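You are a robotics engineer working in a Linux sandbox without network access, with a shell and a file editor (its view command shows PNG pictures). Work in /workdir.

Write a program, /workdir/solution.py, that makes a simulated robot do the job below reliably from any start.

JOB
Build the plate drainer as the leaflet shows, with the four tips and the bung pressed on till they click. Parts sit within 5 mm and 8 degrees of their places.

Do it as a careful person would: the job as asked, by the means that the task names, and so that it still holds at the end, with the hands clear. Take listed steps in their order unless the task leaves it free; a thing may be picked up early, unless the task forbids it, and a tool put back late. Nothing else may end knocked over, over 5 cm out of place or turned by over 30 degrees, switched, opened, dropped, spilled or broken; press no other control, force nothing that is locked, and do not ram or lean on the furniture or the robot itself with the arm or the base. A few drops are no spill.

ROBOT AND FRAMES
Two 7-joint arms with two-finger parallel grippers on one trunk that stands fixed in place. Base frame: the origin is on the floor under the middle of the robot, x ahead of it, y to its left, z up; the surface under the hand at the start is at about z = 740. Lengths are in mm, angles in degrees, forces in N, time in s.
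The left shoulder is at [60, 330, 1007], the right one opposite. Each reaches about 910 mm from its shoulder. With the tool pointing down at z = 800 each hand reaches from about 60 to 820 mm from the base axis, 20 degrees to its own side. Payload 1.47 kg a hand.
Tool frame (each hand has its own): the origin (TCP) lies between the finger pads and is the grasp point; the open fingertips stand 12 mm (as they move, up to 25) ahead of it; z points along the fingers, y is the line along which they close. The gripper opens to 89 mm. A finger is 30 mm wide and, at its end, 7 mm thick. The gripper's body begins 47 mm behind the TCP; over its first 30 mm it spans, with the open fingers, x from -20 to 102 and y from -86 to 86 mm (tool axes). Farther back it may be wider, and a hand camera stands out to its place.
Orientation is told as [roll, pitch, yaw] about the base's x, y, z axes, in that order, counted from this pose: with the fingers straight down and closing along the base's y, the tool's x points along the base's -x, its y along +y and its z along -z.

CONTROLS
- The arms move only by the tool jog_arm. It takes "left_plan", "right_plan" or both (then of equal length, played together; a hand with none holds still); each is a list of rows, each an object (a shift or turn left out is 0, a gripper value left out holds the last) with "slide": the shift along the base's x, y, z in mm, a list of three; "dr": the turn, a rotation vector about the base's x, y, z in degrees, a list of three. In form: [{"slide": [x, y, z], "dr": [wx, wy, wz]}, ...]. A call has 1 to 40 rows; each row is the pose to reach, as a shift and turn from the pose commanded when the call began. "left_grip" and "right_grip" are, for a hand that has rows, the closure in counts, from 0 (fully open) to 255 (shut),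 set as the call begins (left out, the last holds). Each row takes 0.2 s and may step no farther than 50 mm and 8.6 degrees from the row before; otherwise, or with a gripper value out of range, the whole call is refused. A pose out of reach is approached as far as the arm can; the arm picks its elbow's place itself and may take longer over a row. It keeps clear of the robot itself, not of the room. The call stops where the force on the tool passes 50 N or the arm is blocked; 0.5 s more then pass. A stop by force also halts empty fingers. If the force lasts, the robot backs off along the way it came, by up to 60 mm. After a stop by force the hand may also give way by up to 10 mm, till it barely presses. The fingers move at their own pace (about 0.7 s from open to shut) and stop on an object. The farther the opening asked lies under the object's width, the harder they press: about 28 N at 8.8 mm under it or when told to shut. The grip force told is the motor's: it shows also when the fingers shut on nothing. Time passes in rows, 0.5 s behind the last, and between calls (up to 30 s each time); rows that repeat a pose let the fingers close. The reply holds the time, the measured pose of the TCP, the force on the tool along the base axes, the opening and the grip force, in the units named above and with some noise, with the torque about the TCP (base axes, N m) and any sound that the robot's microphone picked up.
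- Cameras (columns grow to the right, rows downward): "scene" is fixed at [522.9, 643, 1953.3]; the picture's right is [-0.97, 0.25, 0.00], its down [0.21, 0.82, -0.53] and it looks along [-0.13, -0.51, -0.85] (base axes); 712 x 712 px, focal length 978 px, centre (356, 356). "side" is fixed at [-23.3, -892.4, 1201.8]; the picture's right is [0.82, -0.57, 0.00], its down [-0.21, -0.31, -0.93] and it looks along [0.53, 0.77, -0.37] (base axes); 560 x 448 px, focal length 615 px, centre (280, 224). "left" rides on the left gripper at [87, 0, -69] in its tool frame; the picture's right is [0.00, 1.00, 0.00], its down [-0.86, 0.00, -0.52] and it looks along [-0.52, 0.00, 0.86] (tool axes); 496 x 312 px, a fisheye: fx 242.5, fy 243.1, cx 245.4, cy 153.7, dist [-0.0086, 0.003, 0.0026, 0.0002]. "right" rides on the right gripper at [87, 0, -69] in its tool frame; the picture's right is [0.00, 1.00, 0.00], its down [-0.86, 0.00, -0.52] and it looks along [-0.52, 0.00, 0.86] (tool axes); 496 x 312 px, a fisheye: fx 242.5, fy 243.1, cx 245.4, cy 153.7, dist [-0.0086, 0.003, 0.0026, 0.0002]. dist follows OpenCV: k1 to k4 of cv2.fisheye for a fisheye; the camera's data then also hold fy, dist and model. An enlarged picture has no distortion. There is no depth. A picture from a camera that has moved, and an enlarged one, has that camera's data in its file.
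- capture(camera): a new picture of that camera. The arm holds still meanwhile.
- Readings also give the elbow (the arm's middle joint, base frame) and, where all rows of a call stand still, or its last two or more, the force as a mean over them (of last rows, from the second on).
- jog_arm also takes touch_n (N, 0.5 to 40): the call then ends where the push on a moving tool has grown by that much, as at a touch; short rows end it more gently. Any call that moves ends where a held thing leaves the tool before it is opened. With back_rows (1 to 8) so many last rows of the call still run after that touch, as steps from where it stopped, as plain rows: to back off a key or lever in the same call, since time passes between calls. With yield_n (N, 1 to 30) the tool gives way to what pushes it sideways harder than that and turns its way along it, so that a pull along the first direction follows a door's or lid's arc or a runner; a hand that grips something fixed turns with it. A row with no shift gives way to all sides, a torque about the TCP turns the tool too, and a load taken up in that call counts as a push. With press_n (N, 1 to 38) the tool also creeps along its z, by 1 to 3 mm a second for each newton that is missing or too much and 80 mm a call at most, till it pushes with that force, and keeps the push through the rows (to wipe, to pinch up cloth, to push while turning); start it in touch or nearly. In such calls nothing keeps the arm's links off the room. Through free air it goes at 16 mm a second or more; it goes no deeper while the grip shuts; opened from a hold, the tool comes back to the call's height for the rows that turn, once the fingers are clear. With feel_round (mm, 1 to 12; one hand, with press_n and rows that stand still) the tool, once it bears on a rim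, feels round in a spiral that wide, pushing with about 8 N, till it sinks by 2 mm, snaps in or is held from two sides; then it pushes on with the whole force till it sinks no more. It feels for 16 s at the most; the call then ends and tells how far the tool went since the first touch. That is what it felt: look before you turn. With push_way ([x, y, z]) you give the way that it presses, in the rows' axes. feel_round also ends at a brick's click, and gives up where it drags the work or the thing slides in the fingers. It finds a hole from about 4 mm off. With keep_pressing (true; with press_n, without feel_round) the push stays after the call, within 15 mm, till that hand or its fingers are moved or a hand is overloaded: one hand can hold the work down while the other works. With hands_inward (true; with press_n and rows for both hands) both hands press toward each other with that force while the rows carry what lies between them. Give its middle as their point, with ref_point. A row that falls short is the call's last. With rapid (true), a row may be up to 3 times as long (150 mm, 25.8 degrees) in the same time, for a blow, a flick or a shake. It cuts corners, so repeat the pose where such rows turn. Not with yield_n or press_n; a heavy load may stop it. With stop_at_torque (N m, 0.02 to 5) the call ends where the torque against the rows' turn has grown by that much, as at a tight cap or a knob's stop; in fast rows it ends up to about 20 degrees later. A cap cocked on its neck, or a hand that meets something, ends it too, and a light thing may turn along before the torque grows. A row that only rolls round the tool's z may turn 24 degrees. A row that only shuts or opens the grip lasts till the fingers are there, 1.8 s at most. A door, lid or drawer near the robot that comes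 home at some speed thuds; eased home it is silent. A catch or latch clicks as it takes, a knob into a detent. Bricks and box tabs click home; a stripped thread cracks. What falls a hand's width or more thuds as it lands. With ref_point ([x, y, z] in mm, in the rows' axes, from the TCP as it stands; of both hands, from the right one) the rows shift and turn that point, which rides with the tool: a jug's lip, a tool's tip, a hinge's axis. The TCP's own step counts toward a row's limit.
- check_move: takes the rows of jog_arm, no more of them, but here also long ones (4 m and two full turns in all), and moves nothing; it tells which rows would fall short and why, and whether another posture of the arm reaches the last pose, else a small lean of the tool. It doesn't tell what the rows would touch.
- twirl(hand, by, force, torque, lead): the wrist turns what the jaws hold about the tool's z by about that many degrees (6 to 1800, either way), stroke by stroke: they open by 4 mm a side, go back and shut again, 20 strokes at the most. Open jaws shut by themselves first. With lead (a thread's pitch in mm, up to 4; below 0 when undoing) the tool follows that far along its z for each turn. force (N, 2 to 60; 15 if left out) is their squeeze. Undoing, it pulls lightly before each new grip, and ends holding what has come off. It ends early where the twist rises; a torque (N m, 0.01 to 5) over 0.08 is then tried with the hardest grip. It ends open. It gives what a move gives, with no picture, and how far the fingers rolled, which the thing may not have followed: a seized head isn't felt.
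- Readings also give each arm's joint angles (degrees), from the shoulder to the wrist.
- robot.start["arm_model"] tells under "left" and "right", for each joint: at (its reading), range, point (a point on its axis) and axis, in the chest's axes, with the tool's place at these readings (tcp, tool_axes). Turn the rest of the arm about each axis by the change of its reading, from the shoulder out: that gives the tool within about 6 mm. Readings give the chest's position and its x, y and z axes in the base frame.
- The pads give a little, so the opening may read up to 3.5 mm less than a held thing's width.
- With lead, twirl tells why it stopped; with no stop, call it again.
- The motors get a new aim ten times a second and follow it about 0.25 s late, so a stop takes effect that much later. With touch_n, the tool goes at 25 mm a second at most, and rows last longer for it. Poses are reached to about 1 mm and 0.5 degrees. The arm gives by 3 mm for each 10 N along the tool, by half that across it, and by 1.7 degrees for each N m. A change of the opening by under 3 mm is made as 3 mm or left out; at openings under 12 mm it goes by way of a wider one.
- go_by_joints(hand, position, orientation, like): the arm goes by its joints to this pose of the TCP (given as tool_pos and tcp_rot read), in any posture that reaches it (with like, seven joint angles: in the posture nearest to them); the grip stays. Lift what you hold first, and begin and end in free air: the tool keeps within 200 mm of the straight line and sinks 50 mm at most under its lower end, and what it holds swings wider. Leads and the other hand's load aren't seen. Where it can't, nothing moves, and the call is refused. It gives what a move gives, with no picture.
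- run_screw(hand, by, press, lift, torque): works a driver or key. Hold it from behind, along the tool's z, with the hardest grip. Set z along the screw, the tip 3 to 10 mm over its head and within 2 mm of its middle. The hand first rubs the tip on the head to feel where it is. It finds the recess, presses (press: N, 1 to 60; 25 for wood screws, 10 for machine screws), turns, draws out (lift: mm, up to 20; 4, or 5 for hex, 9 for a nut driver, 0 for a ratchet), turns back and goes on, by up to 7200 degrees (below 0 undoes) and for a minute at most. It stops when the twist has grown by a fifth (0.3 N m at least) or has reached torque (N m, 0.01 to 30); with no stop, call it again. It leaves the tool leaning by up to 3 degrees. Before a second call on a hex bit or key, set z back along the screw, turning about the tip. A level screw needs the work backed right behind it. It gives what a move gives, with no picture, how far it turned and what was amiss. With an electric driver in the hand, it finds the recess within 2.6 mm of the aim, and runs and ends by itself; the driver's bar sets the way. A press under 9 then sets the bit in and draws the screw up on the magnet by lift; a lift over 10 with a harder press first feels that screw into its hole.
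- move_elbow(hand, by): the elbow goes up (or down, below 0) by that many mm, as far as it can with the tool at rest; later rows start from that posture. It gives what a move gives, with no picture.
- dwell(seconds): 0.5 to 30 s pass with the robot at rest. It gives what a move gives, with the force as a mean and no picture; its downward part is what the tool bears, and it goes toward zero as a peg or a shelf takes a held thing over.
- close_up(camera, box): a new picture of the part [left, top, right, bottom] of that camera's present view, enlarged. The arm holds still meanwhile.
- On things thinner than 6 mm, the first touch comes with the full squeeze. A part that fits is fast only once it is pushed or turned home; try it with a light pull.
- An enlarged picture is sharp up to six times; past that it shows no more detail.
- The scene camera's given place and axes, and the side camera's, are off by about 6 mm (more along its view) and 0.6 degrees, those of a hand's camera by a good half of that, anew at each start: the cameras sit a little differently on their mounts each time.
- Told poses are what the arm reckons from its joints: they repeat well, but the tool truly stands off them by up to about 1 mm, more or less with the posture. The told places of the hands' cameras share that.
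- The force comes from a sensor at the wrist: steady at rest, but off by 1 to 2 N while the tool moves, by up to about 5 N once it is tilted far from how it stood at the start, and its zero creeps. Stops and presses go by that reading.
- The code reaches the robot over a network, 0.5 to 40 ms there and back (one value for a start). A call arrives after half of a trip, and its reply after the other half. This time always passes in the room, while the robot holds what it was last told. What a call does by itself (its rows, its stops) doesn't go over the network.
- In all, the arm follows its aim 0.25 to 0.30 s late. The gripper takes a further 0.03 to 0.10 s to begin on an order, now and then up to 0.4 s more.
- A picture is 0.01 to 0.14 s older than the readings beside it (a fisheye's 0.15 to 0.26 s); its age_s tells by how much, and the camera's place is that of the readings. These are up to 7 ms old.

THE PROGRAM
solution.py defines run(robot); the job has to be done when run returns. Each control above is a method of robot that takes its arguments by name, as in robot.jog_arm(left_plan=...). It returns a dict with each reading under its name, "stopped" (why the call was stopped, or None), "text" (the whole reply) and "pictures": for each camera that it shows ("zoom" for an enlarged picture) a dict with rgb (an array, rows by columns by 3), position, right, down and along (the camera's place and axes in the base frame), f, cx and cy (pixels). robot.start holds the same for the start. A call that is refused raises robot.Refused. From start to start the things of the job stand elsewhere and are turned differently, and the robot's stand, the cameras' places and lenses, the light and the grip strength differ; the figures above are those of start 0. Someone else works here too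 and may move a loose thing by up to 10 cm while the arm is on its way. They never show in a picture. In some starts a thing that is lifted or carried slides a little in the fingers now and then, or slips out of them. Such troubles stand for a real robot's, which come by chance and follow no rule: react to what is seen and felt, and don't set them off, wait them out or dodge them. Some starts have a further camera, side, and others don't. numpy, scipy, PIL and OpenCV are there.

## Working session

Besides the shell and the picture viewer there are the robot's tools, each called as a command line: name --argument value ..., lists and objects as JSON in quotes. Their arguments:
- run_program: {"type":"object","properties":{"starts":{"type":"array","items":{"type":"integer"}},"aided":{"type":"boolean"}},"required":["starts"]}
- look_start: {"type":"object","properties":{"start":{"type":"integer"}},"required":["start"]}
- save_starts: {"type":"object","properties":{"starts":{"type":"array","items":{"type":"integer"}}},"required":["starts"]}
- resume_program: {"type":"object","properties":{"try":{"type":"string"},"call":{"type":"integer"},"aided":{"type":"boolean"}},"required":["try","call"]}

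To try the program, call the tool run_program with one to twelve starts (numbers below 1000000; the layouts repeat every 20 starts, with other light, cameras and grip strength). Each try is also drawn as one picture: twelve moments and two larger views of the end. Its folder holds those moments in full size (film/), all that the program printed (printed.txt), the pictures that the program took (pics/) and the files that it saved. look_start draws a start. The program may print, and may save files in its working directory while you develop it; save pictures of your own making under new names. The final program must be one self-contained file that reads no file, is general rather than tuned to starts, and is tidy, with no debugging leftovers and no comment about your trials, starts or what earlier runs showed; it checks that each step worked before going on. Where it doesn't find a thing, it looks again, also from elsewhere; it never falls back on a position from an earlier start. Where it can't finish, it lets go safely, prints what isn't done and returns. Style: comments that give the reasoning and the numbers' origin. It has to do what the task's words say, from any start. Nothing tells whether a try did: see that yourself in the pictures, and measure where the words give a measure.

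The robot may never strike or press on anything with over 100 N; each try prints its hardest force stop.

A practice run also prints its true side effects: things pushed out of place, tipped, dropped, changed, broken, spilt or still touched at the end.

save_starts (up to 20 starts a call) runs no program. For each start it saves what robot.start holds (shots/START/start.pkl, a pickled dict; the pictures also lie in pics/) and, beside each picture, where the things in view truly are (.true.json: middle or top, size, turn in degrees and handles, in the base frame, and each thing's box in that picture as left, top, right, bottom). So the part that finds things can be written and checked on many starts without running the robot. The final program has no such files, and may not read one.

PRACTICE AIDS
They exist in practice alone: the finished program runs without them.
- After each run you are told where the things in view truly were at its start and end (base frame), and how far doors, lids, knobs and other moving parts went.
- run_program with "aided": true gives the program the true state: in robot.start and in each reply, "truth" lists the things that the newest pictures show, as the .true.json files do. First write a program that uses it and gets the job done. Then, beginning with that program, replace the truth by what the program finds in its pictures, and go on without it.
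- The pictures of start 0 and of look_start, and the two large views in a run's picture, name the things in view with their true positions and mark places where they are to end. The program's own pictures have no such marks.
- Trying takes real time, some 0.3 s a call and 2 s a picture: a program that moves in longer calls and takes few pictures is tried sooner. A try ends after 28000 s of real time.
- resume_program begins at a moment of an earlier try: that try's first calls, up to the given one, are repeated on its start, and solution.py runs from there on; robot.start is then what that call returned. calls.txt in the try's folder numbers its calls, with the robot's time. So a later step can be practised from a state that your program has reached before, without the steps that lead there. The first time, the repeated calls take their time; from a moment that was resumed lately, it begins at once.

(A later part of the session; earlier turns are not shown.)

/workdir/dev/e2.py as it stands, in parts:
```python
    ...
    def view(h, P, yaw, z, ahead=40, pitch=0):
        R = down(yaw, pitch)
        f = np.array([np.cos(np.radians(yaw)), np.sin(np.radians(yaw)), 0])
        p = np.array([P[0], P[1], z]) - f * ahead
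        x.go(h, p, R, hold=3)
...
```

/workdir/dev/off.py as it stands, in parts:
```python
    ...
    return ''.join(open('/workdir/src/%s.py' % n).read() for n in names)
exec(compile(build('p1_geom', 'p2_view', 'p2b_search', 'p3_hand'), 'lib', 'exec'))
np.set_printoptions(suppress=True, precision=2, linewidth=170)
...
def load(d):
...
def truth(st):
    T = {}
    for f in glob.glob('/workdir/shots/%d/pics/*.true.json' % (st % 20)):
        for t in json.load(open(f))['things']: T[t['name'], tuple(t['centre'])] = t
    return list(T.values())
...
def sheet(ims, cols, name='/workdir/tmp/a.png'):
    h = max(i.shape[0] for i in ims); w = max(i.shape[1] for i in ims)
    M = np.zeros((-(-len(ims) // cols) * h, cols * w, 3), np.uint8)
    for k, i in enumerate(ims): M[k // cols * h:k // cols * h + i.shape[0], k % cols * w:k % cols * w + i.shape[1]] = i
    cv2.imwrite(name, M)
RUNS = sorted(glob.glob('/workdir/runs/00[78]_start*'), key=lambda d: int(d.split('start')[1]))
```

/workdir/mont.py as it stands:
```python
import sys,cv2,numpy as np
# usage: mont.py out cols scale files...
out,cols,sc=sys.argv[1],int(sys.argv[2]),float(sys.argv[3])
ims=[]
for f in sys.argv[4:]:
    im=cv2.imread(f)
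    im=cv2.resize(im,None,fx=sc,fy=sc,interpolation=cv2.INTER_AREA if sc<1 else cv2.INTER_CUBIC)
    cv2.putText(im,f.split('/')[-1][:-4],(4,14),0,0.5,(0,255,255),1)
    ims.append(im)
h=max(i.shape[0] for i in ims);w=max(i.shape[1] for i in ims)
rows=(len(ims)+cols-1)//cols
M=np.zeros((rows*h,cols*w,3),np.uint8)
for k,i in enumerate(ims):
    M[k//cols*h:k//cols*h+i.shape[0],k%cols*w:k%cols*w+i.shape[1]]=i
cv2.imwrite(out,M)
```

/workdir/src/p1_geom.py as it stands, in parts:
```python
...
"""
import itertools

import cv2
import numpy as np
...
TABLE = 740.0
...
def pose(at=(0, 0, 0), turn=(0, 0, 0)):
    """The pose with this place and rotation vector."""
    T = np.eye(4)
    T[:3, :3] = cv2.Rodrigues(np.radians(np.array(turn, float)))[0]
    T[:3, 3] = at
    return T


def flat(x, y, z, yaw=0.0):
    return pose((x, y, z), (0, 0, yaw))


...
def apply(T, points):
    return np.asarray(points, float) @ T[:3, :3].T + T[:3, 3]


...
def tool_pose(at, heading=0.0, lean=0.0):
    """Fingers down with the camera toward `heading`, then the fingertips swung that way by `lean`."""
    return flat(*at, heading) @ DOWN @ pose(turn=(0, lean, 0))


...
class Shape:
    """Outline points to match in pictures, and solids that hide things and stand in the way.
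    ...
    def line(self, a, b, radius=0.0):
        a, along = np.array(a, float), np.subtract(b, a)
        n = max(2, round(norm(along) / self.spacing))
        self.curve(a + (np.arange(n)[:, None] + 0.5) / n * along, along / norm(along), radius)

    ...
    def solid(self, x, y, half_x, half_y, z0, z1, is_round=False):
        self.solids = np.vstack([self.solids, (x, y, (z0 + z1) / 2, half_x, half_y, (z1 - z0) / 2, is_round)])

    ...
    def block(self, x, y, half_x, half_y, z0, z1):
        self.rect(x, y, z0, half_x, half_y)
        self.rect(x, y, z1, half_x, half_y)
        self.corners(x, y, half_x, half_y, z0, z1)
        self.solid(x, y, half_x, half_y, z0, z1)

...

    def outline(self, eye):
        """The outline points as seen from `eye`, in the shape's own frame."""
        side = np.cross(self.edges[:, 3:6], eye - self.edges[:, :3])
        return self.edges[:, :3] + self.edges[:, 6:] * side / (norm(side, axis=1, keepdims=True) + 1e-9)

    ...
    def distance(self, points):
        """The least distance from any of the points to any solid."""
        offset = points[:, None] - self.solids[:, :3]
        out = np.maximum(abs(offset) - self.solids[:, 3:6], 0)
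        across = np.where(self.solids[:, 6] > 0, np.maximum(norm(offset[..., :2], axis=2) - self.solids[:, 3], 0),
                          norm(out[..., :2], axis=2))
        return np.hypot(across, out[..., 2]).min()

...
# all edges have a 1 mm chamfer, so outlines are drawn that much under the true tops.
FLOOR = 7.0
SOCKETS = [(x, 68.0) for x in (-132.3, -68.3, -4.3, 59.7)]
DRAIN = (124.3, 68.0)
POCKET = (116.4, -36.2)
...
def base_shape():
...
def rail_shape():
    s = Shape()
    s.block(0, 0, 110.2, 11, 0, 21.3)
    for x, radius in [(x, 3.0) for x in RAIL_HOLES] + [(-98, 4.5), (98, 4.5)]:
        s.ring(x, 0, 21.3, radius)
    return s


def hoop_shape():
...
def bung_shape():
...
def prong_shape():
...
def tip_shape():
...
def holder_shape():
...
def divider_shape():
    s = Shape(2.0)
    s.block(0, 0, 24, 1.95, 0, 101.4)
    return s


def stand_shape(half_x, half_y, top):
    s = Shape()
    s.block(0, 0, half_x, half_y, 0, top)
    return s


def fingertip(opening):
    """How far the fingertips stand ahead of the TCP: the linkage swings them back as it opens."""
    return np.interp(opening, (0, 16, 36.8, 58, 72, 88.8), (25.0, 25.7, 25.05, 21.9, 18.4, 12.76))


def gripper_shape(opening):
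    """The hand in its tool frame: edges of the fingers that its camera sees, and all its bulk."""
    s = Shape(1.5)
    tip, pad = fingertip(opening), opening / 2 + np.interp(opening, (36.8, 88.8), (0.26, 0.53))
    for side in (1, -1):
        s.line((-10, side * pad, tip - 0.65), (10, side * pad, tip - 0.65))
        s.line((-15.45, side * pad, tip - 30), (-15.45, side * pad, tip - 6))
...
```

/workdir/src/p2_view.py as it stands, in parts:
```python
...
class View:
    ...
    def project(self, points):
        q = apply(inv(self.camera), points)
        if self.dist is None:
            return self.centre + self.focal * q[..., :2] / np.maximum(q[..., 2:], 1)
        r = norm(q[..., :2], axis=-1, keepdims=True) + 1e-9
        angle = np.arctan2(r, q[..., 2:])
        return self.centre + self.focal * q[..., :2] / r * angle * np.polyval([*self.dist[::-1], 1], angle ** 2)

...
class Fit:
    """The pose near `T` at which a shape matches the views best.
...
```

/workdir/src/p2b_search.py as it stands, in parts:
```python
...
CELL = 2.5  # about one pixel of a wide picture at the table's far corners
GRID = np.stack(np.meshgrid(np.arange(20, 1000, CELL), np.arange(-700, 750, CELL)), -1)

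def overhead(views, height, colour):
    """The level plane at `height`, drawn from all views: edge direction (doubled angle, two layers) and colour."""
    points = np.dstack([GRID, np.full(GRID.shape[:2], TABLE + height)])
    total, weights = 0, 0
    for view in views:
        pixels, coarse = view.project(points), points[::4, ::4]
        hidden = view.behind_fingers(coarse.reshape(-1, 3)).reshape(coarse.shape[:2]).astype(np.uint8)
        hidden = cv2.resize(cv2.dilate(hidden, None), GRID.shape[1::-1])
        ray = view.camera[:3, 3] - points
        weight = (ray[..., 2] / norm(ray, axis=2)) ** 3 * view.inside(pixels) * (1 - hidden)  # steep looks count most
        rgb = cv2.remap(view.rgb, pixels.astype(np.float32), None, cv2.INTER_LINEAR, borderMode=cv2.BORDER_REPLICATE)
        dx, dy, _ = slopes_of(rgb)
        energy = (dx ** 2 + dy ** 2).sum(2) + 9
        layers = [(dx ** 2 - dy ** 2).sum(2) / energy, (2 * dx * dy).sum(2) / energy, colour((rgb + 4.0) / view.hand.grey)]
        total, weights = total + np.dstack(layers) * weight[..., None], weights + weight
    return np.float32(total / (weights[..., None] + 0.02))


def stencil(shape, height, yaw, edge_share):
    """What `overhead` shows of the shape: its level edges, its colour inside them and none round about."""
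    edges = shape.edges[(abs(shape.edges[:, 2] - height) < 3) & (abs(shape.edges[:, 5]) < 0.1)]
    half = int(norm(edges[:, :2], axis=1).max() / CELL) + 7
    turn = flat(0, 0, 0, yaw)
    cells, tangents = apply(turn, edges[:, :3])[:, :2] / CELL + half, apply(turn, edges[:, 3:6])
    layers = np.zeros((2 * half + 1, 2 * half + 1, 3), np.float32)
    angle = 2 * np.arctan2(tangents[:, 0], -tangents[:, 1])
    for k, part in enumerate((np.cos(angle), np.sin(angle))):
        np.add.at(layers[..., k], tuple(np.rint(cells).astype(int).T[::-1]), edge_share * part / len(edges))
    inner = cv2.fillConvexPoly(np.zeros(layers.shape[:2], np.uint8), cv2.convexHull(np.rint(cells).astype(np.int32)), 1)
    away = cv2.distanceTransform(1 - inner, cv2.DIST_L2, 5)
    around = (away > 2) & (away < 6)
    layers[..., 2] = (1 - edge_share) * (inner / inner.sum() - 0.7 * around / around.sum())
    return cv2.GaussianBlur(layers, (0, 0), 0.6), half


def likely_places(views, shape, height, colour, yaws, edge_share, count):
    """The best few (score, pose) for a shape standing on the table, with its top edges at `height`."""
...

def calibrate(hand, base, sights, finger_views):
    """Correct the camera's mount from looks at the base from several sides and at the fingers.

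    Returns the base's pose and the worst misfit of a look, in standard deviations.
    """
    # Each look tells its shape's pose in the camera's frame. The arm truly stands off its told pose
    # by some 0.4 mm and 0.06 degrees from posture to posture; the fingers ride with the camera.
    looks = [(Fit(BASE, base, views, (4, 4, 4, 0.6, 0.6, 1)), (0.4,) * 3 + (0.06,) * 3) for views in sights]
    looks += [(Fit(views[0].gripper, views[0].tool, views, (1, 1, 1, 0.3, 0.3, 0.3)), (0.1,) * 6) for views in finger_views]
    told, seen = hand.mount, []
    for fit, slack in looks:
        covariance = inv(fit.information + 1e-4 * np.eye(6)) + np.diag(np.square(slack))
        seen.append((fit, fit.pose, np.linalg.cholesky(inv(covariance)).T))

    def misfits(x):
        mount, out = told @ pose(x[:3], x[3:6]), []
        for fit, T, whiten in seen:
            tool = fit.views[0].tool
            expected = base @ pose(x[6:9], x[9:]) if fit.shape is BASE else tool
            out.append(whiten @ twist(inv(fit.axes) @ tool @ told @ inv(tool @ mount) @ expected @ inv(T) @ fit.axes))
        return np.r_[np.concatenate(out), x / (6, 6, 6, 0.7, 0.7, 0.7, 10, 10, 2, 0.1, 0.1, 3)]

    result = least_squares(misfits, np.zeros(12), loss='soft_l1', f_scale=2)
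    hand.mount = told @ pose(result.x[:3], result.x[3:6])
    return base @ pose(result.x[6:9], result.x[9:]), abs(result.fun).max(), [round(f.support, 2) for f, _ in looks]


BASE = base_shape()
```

View /workdir/tmp/a.png

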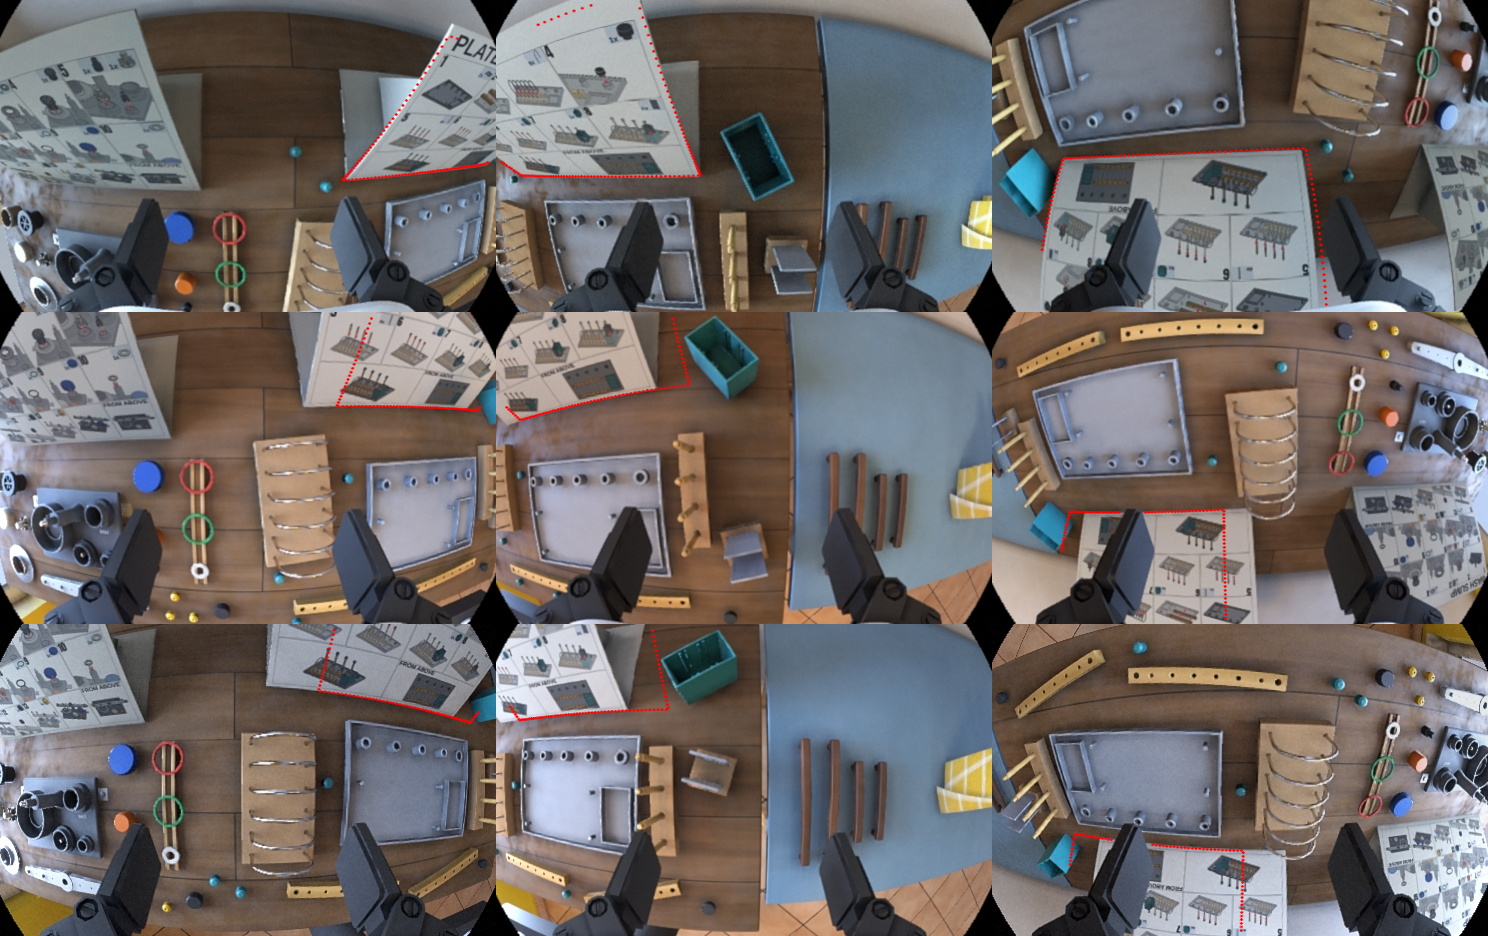

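```bash
cd /workdir && python3 - <<'E'
s=open('src/p1_geom.py').read()
s=s.replace('''    def outline(self, eye):''','''    def include(self, other, x):
        self.edges = np.vstack([self.edges, other.edges + (x, 0, STAND_FLOOR, 0, 0, 0, 0)])

    def outline(self, eye):''') if False else s
s=s.replace('''def stand_shape(half_x, half_y, top):
    s = Shape()
    s.block(0, 0, half_x, half_y, 0, top)
    return s
''','''def stand_shape(half_x, half_y, top):
    s = Shape()
    s.block(0, 0, half_x, half_y, 0, top)
    return s


def leaflet_shape():
    """An A3 card that leans back by 30 degrees from its lower edge, with its prop behind it."""
    s = Shape(8.0, opaque=False)
    s.line((0, -214, 1), (0, 214, 1))
    for y in (-214, 214):
        s.line((0, y, 1), (150, y, 260))
        s.line((1, y, 1), (40, y, 1))
    for x in np.arange(0, 150, 7.5):
        s.solid((x + 180) / 2, 0, (180 - x) / 2, 214, 0, 1.73 * x + 8)
    return s
''')
open('src/p1_geom.py','w').write(s)
s=open('src/p2b_search.py').read()
s=s.replace('''def overhead(''','''def ramp(value, low, high):
    return np.clip((value - low) / (high - low), 0, 1)


def colour_share(colour, rgb):
    """How much each pixel, taken relative to the base's grey, is of this colour (0 to 1).

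    The limits lie between what the kit and the table show under all lights: the table has the
    stands' hue at half their brightness, and the blue bench is a paler teal than the tips.
    """
    red, blue, light = np.log(rgb[..., 0] / rgb[..., 1]), np.log(rgb[..., 2] / rgb[..., 1]), rgb.mean(2)
    neutral = ramp(abs(red) + abs(blue), 0.42, 0.22)
    return {'teal': ramp(red, -0.2, -0.45) * ramp(abs(blue), 0.35, 0.2),
            'wood': ramp(red - blue, 0.25, 0.4) * ramp(light, 0.55, 0.8),
            'grey': neutral * ramp(light, 0.35, 0.55),
            'dark': neutral * ramp(light, 0.55, 0.35)}[colour]


def overhead(''').replace("colour((rgb + 4.0) / view.hand.grey)","colour_share(colour, (rgb + 4.0) / view.hand.grey)").replace("energy, colour_share","energy,\n                  colour_share")
open('src/p2b_search.py','w').write(s)
E
cat > tmp/u5.py <<'E'
import sys; sys.path.insert(0,'dev')
from off import *
CAL=pickle.load(open('tmp/cal8.pkl','rb'))
K=dict(base=(BASE,16.3,'grey',range(0,360,3),.7,1),rail=(rail_shape(),21.3,'wood',range(0,180,2),.5,2),hs=(stand_shape(100,56,27),27,'wood',range(0,180,3),.5,1),ps=(stand_shape(90,20,24.7),24.7,'wood',range(0,180,3),.6,1),
 ds=(stand_shape(32,30,22.4),22.4,'wood',range(0,90,6),.6,1),holder=(holder_shape(),87.3,'teal',range(0,180,4),.6,1),tip=(tip_shape(),15.3,'teal',[0],.1,4),bung=(bung_shape(),21,'dark',[0],.4,1),leaf=(leaflet_shape(),1,'grey',range(-30,31,2),.3,1))
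ims=[]
for d in RUNS[int(sys.argv[1])::2]:
    st=int(d.split('start')[1]);H,V=load(d);T=truth(st);W=[v for v in V if v.tag in('survey','start')]
    for hn,h in H.items():
        h.mount,b=CAL[st,hn];v=[v for v in W if v.hand is h][-1]
        p=np.rint(v.project(apply(b,[(u,w,7) for u in range(-110,50,20) for w in range(-60,30,20)]))).astype(int);h.grey=np.median(v.rgb[p[:,1],p[:,0]],0)+4.
    o=np.dstack([np.zeros(GRID.shape[:2])]*3);line=''
    pts=np.dstack([GRID,np.full(GRID.shape[:2],755.)]);import off
    cs=off.colour_share;o=[]
    for k in(2,1,0): off.colour_share=lambda c,r:r[...,k];o.append(overhead(W,15,'')[...,2])
    off.colour_share=cs;o=np.clip(np.dstack(o)*150,0,255).astype(np.uint8).transpose(1,0,2)[::-1,::-1].copy()
    for n,(s,z,col,ys,sh,cnt) in K.items():
        c=likely_places(W,s,z,col,ys,sh,cnt+2);line+=' %s '%n
        for k,(sc,P) in enumerate(c):
            f=Fit(s,P,W,(2,2,0,0,0,1.5) if n!='leaf' else (4,15,0,0,0,1.5));line+='%d/%d%s'%(sc*100,f.support*100,'|' if k==cnt-1 else ',')
            if k<cnt:
                for q in apply(f.pose,s.edges[s.edges[:,2]>z-3,:3] if n!='leaf' else s.edges[:,:3]): cv2.circle(o,(int((747.5-q[1])/2.5),int((997.5-q[0])/2.5)),0,(0,0,255),-1)
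            elif n in('bung','tip'): cv2.circle(o,(int((747.5-P[1,3])/2.5),int((997.5-P[0,3])/2.5)),8,(0,255,255),1)
    print(st,line);ims.append(o[20:340,80:530])
sheet(ims,3,'tmp/a%s.png'%sys.argv[1])
E
(python3 tmp/u5.py 0 & python3 tmp/u5.py 1; wait); python3 mont.py tmp/a.png 1 1.2 tmp/a0.png tmp/a1.png
```

```text
1  base 82/73|60/43,54/39, rail 72/73,66/70|58/54,57/52, hs 73/71|58/58,54/50, ps 62/66|56/30,53/30, ds 40/27|38/29,37/28, holder 81/66|49/37,44/32, tip 66/44,62/44,61/51,53/17|51/42,50/8, bung 58/30|58/53,58/48, leaf 62/76|58/76,56/76,
3  base 80/62|58/40,50/37, rail 70/68,67/61|57/53,55/46, hs 69/59|52/43,49/40, ps 67/63|51/49,51/51, ds 42/30|40/26,38/34, holder 79/63|45/33,42/35, tip 57/43,55/47,54/46,53/20|50/40,48/20, bung 54/34|54/32,47/12, leaf 61/64|55/64,55/64,
7  base 82/72|57/41,51/32, rail 72/69,67/75|56/56,56/55, hs 71/69|53/47,53/50, ps 62/20|61/72,58/19, ds 42/19|41/32,39/34, holder 74/69|41/22,40/33, tip 63/52,62/46,60/47,56/52|53/17,48/26, bung 58/64|57/41,51/22, leaf 69/62|62/64,62/60,
10  base 83/67|60/42,53/38, rail 69/63,67/65|55/41,55/47, hs 68/58|50/43,48/44, ps 67/64|53/50,52/51, ds 42/29|41/38,38/27, holder 80/72|60/32,45/40, tip 60/50,58/53,58/21,53/47|53/12,53/18, bung 55/40|54/34,52/60, leaf 63/63|57/62,56/62,
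12  base 84/62|60/35,54/37, rail 72/66,70/60|60/49,58/44, hs 72/58|57/48,53/40, ps 69/53|52/40,52/42, ds 44/33|44/28,42/29, holder 77/58|48/30,43/29, tip 56/42,56/39,54/45,54/11|54/42,49/17, bung 56/40|48/26,48/23, leaf 60/73|54/73,53/31,
0  base 79/72|54/38,50/30, rail 69/70,66/74|58/53,57/51, hs 72/66|52/47,52/46, ps 70/69|54/55,54/36, ds 44/33|41/29,40/31, holder 80/69|43/33,42/37, tip 57/49,57/36,55/42,55/38|49/23,46/6, bung 56/45|51/24,49/38, leaf 58/67|54/67,54/66,
2  base 83/68|62/40,53/41, rail 70/70,69/75|56/47,56/55, hs 67/62|50/44,49/42, ps 69/65|54/49,53/49, ds 40/28|40/31,38/28, holder 71/77|45/13,45/31, tip 62/45,60/25,58/54,57/47|55/17,53/22, bung 58/55|52/41,51/31, leaf 63/75|56/75,56/75,
5  base 80/67|55/35,55/43, rail 72/70,68/73|59/53,59/45, hs 71/64|53/42,53/51, ps 62/64|50/29,49/29, ds 40/28|40/23,37/31, holder 79/67|42/27,40/33, tip 61/50,60/52,59/49,57/50|54/12,49/10, bung 59/57|51/18,51/31, leaf 67/69|61/69,60/69,
9  base 84/70|57/40,54/38, rail 75/75,70/71|62/51,61/52, hs 70/63|51/42,47/43, ps 62/67|52/46,50/45, ds 39/29|37/31,36/29, holder 76/76|51/32,42/76, tip 60/38,59/51,58/47,58/40|58/9,52/23, bung 57/32|57/60,50/35, leaf 58/71|53/71,53/71,
11  base 81/69|60/40,53/48, rail 69/66,69/69|58/49,57/43, hs 69/63|50/43,47/42, ps 66/70|51/55,50/41, ds 39/31|39/24,39/29, holder 78/63|55/34,46/32, tip 58/22,57/41,56/47,54/40|53/47,47/10, bung 60/56|50/32,50/22, leaf 60/69|54/69,54/69,
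13  base 82/71|61/42,52/34, rail 70/74,66/80|56/59,56/58, hs 68/67|51/48,48/47, ps 66/62|51/46,50/43, ds 40/32|40/34,38/29, holder 73/70|46/27,46/17, tip 65/5,64/52,61/52,58/47|55/17,55/43, bung 55/59|54/40,53/32, leaf 61/73|55/74,54/73,
```

View /workdir/tmp/a.png

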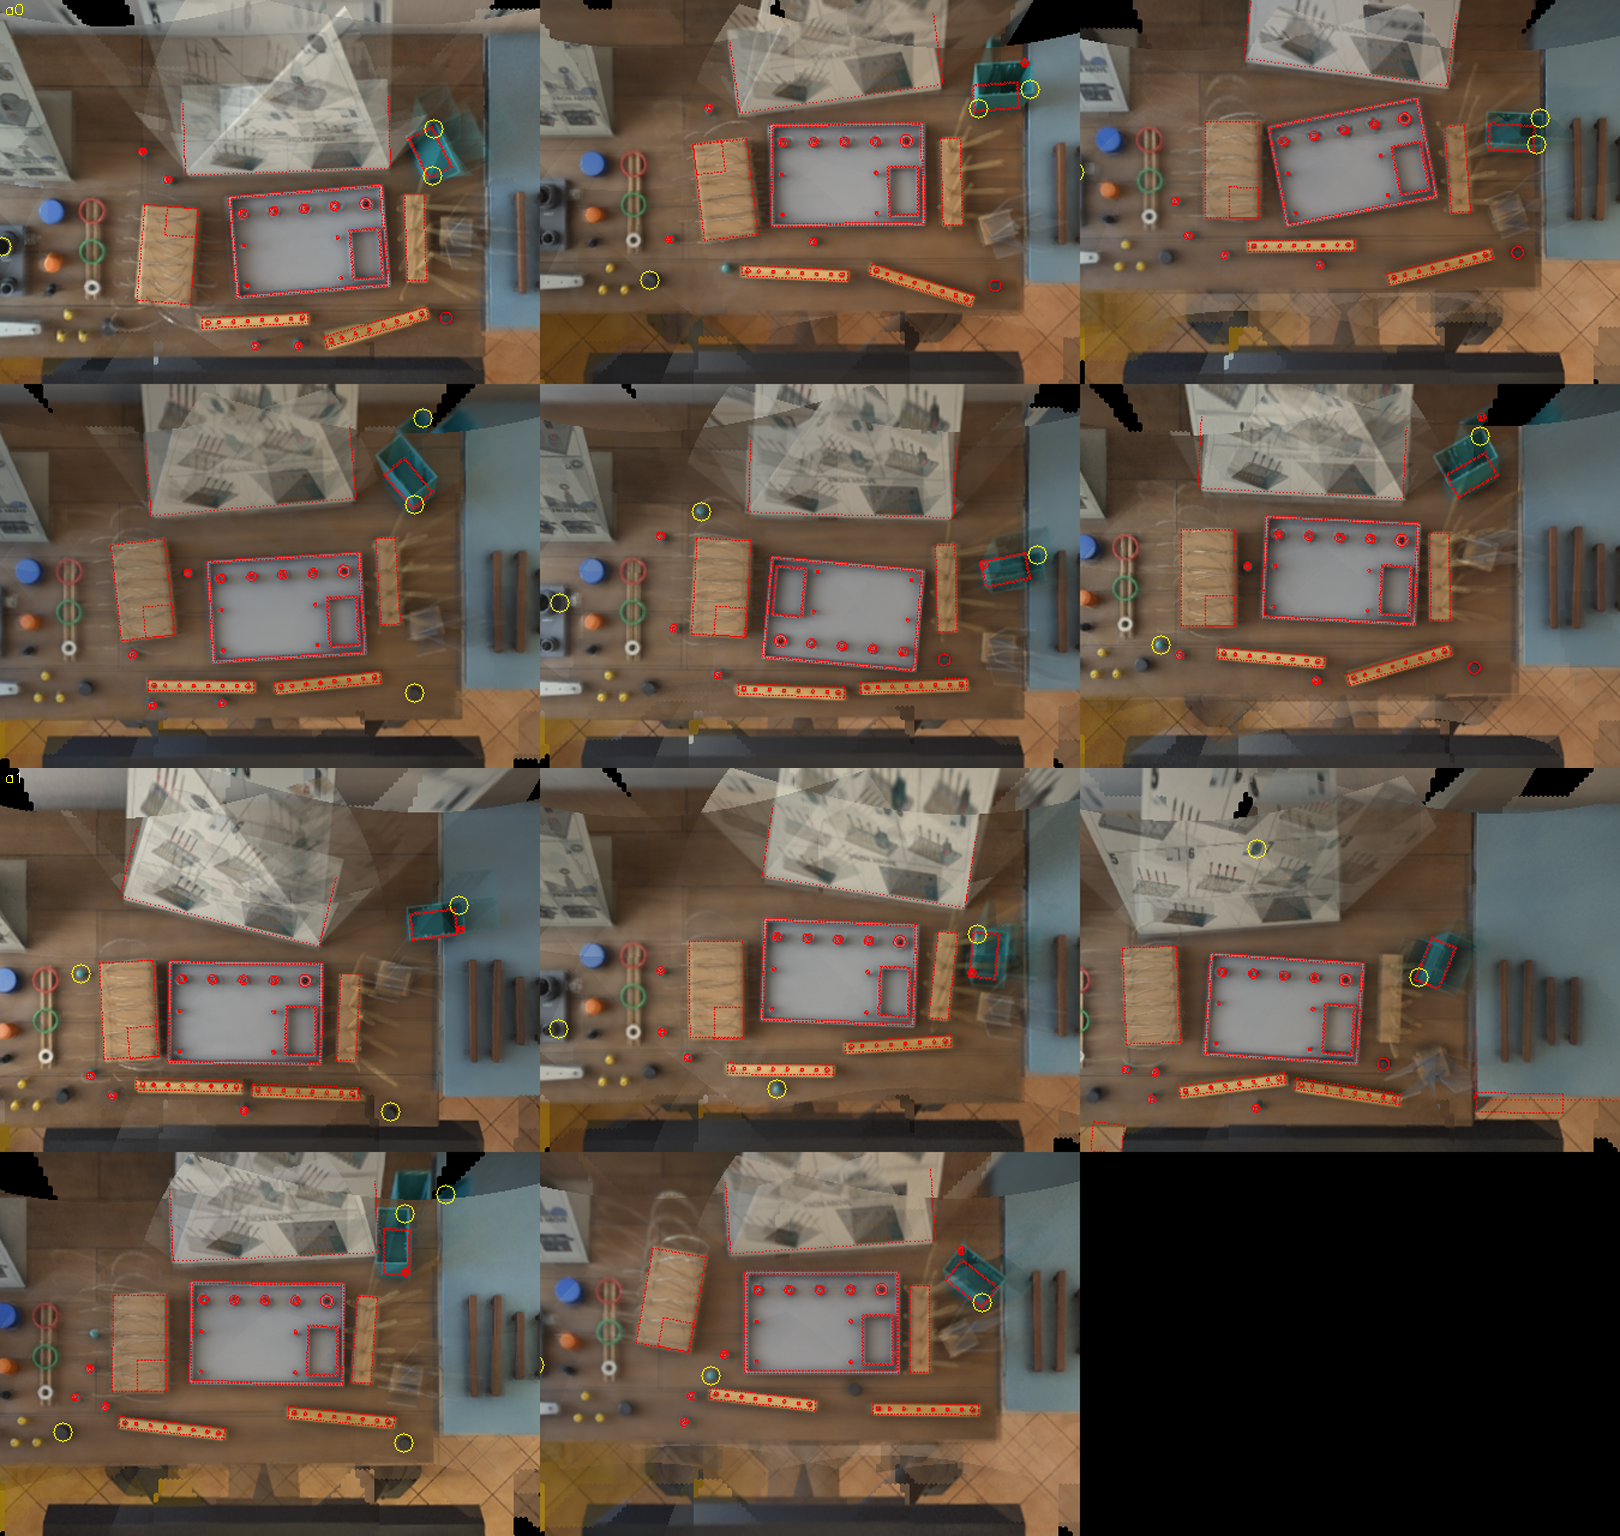

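```bash
cd /workdir && python3 - <<'E'
s=open('src/p1_geom.py').read()
s=s.replace('''def stand_shape(half_x, half_y, top):
    s = Shape()
    s.block(0, 0, half_x, half_y, 0, top)
    return s
''','''def stand_shape(half_x, half_y, top, part=None, slots=()):
    """A wooden stand; with `part`, the outlines of those that it holds are added."""
    s = Shape()
    s.block(0, 0, half_x, half_y, 0, top)
    for x, y in slots if part else ():
        s.edges = np.vstack([s.edges, part.edges[::2] + (x, y, STAND_FLOOR, 0, 0, 0, 0)])
    return s
''').replace("FLOOR = 7.0\n","FLOOR = 7.0\nSTAND_FLOOR = 4.0\n")
s=s.replace("import itertools\n","import itertools\nfrom dataclasses import dataclass\n")
open('src/p1_geom.py','w').write(s)
s=open('src/p2b_search.py').read()
a=s.index('def stencil(');b=s.index('def calibrate(')
s=s[:a]+'''def stencil(look, yaw):
    """What `overhead` shows of a thing: its level top edges, its colour inside them and none round about."""
    edges = look.shape.edges[(abs(look.shape.edges[:, 2] - look.height) < 3) & (abs(look.shape.edges[:, 5]) < 0.1)]
    radius = norm(edges[:, :2], axis=1).max()
    half, turn = int(radius / CELL) + 8, flat(0, 0, 0, yaw)
    cells = np.rint(apply(turn, edges[:, :3])[:, :2] / CELL + half).astype(np.int32)
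    tangents = apply(turn, edges[:, 3:6])
    layers = np.zeros((2 * half + 1, 2 * half + 1, 3), np.float32)
    angle = 2 * np.arctan2(tangents[:, 0], -tangents[:, 1])
    for k, part in enumerate((np.cos(angle), np.sin(angle))):
        np.add.at(layers[..., k], (cells[:, 1], cells[:, 0]), look.edge_share * part / len(edges))
    inner = cv2.fillConvexPoly(np.zeros(layers.shape[:2], np.uint8), cv2.convexHull(cells), 1)
    away = cv2.distanceTransform(1 - inner, cv2.DIST_L2, 5)
    around = (away > 3) & (away < 7)
    alone = 2.0 if radius < 20 else 0.7  # else the corner of a big thing passes for a small one
    layers[..., 2] = (1 - look.edge_share) * (inner / inner.sum() - alone * around / around.sum())
    return cv2.GaussianBlur(layers, (0, 0), 0.6), half


def search(look, views, count, others):
    """The `count` best (merit, fit) for a thing resting on the table, away from the other (shape, pose)."""
    layers = overhead(views, look.height, look.colour)
    best, best_yaw = np.zeros(GRID.shape[:2], np.float32), np.zeros(GRID.shape[:2])
    for yaw in look.yaws:
        pattern, half = stencil(look, yaw)
        score = cv2.matchTemplate(cv2.copyMakeBorder(layers, *[half] * 4, cv2.BORDER_CONSTANT), pattern, cv2.TM_CCORR)
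        best_yaw[score > best] = yaw
        best = np.maximum(best, score)
    for shape, T in others:
        cells = (apply(T, shape.edges[:, :3])[:, :2] - GRID[0, 0]) / CELL
        cv2.fillConvexPoly(best, cv2.convexHull(np.rint(cells).astype(np.int32)), 0)
    found = []
    for _ in range(count + 5):
        cell = np.unravel_index(best.argmax(), best.shape)
        play = (2, 2, 0.5, 0, 0, 1.5 * (len(look.yaws) > 1))
        fit = Fit(look.shape, flat(*GRID[cell], TABLE, best_yaw[cell]), views, play, others=others)
        found.append((best[cell] + fit.support, fit))
        best[norm(GRID - GRID[cell], axis=2) < 18] = 0
    chosen = []
    for merit, fit in sorted(found, key=lambda entry: -entry[0]):
        middle = apply(fit.pose, [look.shape.solids[0, :3]])
        if all(look.shape.distance(apply(inv(other.pose), middle)) > 8 for _, other in chosen):
            chosen.append((merit, fit))
    return chosen[:count]


'''+s[b:]
s=s.replace("\n\nBASE = base_shape()\n","").replace("Fit(BASE, base,","Fit(BASE.shape, base,").replace("fit.shape is BASE else","fit.shape is BASE.shape else")
open('src/p2b_search.py','w').write(s)
E
cat > src/p1b_kit.py <<'E'


# ---------------------------------------------------------------- the kit

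@dataclass
class Look:
    """How to search for a thing: by its top edges at `height` (with this share of the score) and its colour."""
    shape: Shape
    height: float
    colour: str
    edge_share: float
    yaws: range = range(1)


@dataclass
class Grasp:
    tool: np.ndarray  # the tool's pose in the part's frame
    width: float
    opening: float  # before shutting and after letting go
    cost: float


@dataclass(eq=False)
class Kind:
    name: str
    shape: Shape
    look: Look = None
    turns: int = 2  # so many turns about z leave it the same; 24 stands for round
    grasps: tuple = ()
    presses: tuple = ()  # forces to try, one after the other, till it clicks


def grasps(width, slack, height, leans, places=((0, 0),), cost=0.0):
    """Grasps with the fingertips at `height`, at (x, heading) on the part. Leaning out adds up to 120 mm of reach."""
    found = []
    for (x, heading), lean in itertools.product(places, leans):
        z = max(height, 2.5 + 15.5 * np.sin(np.radians(lean)))  # a leaning finger's corner hangs lower
        tool = tool_pose((x, 0, z), heading, lean) @ pose((0, 0, -fingertip(width)))
        found.append(Grasp(tool, width, width + slack, cost + (lean / 15) ** 2 + abs(x) / 25))
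    return found


def standing(name, shape, height, colour, edge_share, yaws=range(1), **more):
    return Kind(name, shape, Look(shape, height, colour, edge_share, yaws), **more)


LEAFLET = standing('leaflet', leaflet_shape(), 1, 'grey', 0.3, range(-40, 41, 2))
BASE = standing('base', base_shape(), 16.3, 'grey', 0.7, range(0, 360, 3))
RAIL = standing('rail', rail_shape(), 21.3, 'wood', 0.5, range(0, 180, 2),
                grasps=grasps(22, 12, 13, (0,), [(x, 0) for x in (0, -30, 30)]))
HOOP = Kind('hoop', hoop_shape(), grasps=grasps(4.8, 12, 89, (0, 15, 30)))
BUNG = standing('bung', bung_shape(), 21, 'dark', 0.3, turns=24, grasps=grasps(24, 13, 12, (0, 15)), presses=(24, 30, 36))
PRONG = Kind('prong', prong_shape(), turns=24, grasps=grasps(10, 13, 80, (0, 12, 24, 34)))
TIP = standing('tip', tip_shape(), 15.3, 'teal', 0.1, turns=24, grasps=grasps(16.8, 12, 4, (0, 12, 24, 32)), presses=(15, 21, 28))
HOLDER = standing('holder', holder_shape(), 87.3, 'teal', 0.6, range(0, 180, 4),
                  grasps=grasps(56, 12, 70, (0, 15, 30), [(x, 0) for x in (0, -25, 25)])
                  + grasps(3, 14, 70, (0, 15, 30), [(-46.5, 90), (46.5, 90)], cost=1.0))
DIVIDER = Kind('divider', divider_shape(), grasps=grasps(4, 12, 88, (0, 15, 28)))


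def stand(part, size, slots, height, colour, edge_share):
    """A stand's kind, the kind of its parts and their places. It is searched for with the parts in it."""
    look = Look(stand_shape(*size, part.shape, slots), height, colour, edge_share, range(0, 180, 3))
    return Kind(part.name + ' stand', stand_shape(*size), look), part, slots


STANDS = [stand(HOOP, (56, 100, 27), [(0, 34 * (k - 2.5)) for k in range(6)], 27, 'wood', 0.5),
          stand(PRONG, (20, 90, 24.7), [(0, 44 * (k - 1.5)) for k in range(4)], 24.7, 'wood', 0.6),
          stand(DIVIDER, (32, 30, 22.4), [(0, -18), (0, 18)], 105, 'grey', 0.75)]
E
sed -i "s/build('p1_geom', 'p2_view'/build('p1_geom', 'p1b_kit', 'p2_view'/" dev/off.py
cat > tmp/u5.py <<'E'
import sys; sys.path.insert(0,'dev')
from off import *
CAL=pickle.load(open('tmp/cal8.pkl','rb'))
ims=[]
for d in RUNS[int(sys.argv[1])::2]:
    st=int(d.split('start')[1]);H,V=load(d);T=truth(st);W=[v for v in V if v.tag in('survey','start')]
    for hn,h in H.items():
        h.mount,b=CAL[st,hn];v=[v for v in W if v.hand is h][-1]
        p=np.rint(v.project(apply(b,[(u,w,7) for u in range(-110,50,20) for w in range(-60,30,20)]))).astype(int);h.grey=np.median(v.rgb[p[:,1],p[:,0]],0)+4.
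    line='';import off
    cs=off.colour_share;o=[]
    for k in(2,1,0): off.colour_share=lambda c,r:r[...,k];o.append(overhead(W,15,'')[...,2])
    off.colour_share=cs;o=np.clip(np.dstack(o)*150,0,255).astype(np.uint8).transpose(1,0,2)[::-1,::-1].copy()
    known=[(BASE.shape,b)];t0=time.time();K=[]
    for kind,cnt in[(LEAFLET,1),(RAIL,2),(HOLDER,1)]+[(s[0],1) for s in STANDS]+[(BUNG,1),(TIP,4)]:
        c=search(kind.look,W,cnt+1,known);line+=' %s '%kind.name[:4];s=kind.look.shape
        for k,(sc,f) in enumerate(c):
            line+='%d/%d%s'%((sc-f.support)*100,f.support*100,'|' if k==cnt-1 else ',')
            if k<cnt:
                known.append((kind.shape,f.pose));K.append((kind.name,f.pose))
                for q in apply(f.pose,s.edges[:,:3]): cv2.circle(o,(int((747.5-q[1])/2.5),int((997.5-q[0])/2.5)),0,(0,0,255),-1)
            elif kind in(BUNG,TIP): cv2.circle(o,(int((747.5-f.pose[1,3])/2.5),int((997.5-f.pose[0,3])/2.5)),8,(0,255,255),1)
    pickle.dump((b,K),open('tmp/scene%d.pkl'%st,'wb'))
    print(st,line,'%.0fs'%(time.time()-t0));ims.append(o[60:330,110:520])
sheet(ims,3,'tmp/a%s.png'%sys.argv[1])
E
(python3 tmp/u5.py 0 & python3 tmp/u5.py 1; wait); python3 mont.py tmp/a.png 1 1 tmp/a0.png tmp/a1.png
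```

```text
1  leaf 63/78|52/73, rail 72/73,66/70|52/53, hold 81/66|50/37, hoop 73/65| pron 63/66|56/18, divi 68/33|65/28, bung 50/53|37/45, tip 61/51,65/44,62/44,51/44|8/39, 35s
3  leaf 62/64|49/10, rail 69/71,67/61| hold 79/63|47/33, hoop 69/57| pron 67/60|39/16, divi 66/32|65/31, bung 44/36|37/32, tip 55/47,57/44,54/46,50/40|8/44, 33s
7  leaf 70/62| rail 67/75,72/70| hold 75/69|41/33, hoop 70/65|47/13, pron 61/67|62/14, divi 63/37|64/27, bung 57/65|39/40, tip 62/52,56/52,61/47,59/47|48/26, 32s
10  leaf 62/64|55/61, rail 67/66,69/63| hold 80/72|61/32, hoop 68/56|43/18, pron 67/58|45/15, divi 61/32|67/18, bung 51/60|52/36, tip 58/54,59/51,53/47,45/41|15/62, 32s
12  leaf 60/73|50/18, rail 72/67,69/62| hold 79/58|45/26, hoop 72/52| pron 69/57|44/14, divi 65/28|65/27, bung 43/50|46/22, tip 54/47,56/44,55/42,53/44|8/40, 36s
0  leaf 59/67|51/39, rail 69/75,68/75| hold 81/68|43/37, hoop 72/63| pron 70/66|49/24, divi 63/53|64/23, bung 55/47|38/21, tip 57/49,55/42,53/41,55/39|8/49, 36s
2  leaf 63/75|52/19, rail 68/75,70/70| hold 72/77|42/33, hoop 67/61|38/11, pron 70/64|40/26, divi 65/31|64/29, bung 58/55|49/33, tip 58/54,62/45,57/47,51/41|19/53, 34s
5  leaf 67/69| rail 72/71,67/75| hold 79/67|41/33, hoop 71/61|41/16, pron 62/63|43/17, divi 63/30|63/22, bung 58/58|34/38, tip 59/54,60/50,57/51,58/49|11/42, 33s
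9  leaf 58/71|51/20, rail 75/77,70/73| hold 78/76|52/32, hoop 70/61|37/11, pron 62/63|45/29, divi 67/28|65/27, bung 55/61|40/32, tip 59/54,58/48,57/43,58/41|17/28, 32s
11  leaf 60/69|51/73, rail 69/73,69/67| hold 79/63|56/34, hoop 69/61|44/11, pron 66/64|50/14, divi 66/33|67/29, bung 60/57|36/33, tip 56/47,56/45,52/47,55/42|8/49, 33s
13  leaf 61/74|54/56, rail 67/81,70/77| hold 73/71|38/32, hoop 68/65| pron 67/63|43/14, divi 65/33|64/28, bung 55/60|38/40, tip 63/52,61/53,58/47,55/43|52/7, 31s
```

View /workdir/tmp/a.png

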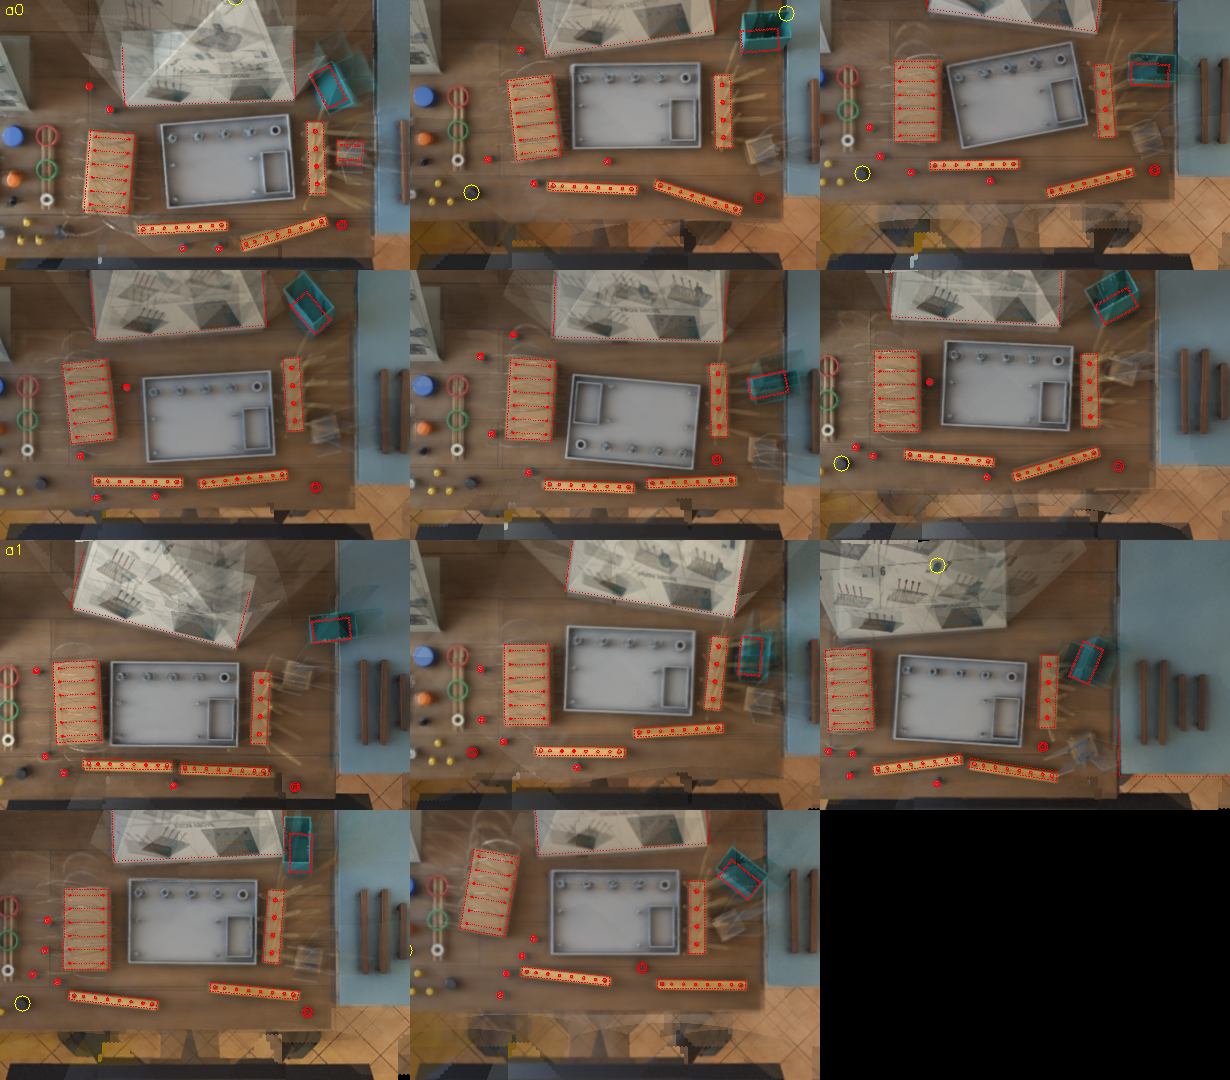

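```bash
cd /workdir/runs/008_start3 && python3 ../../mont.py ../../tmp/a.png 3 1 v001.png v004.png v005.png v017.png v003.png ../../shots/3/pics/000_side.png 2>/dev/null || python3 ../../mont.py ../../tmp/a.png 3 1 v001.png v004.png v005.png v017.png v003.png v020.png
```

```text
(no output)
```

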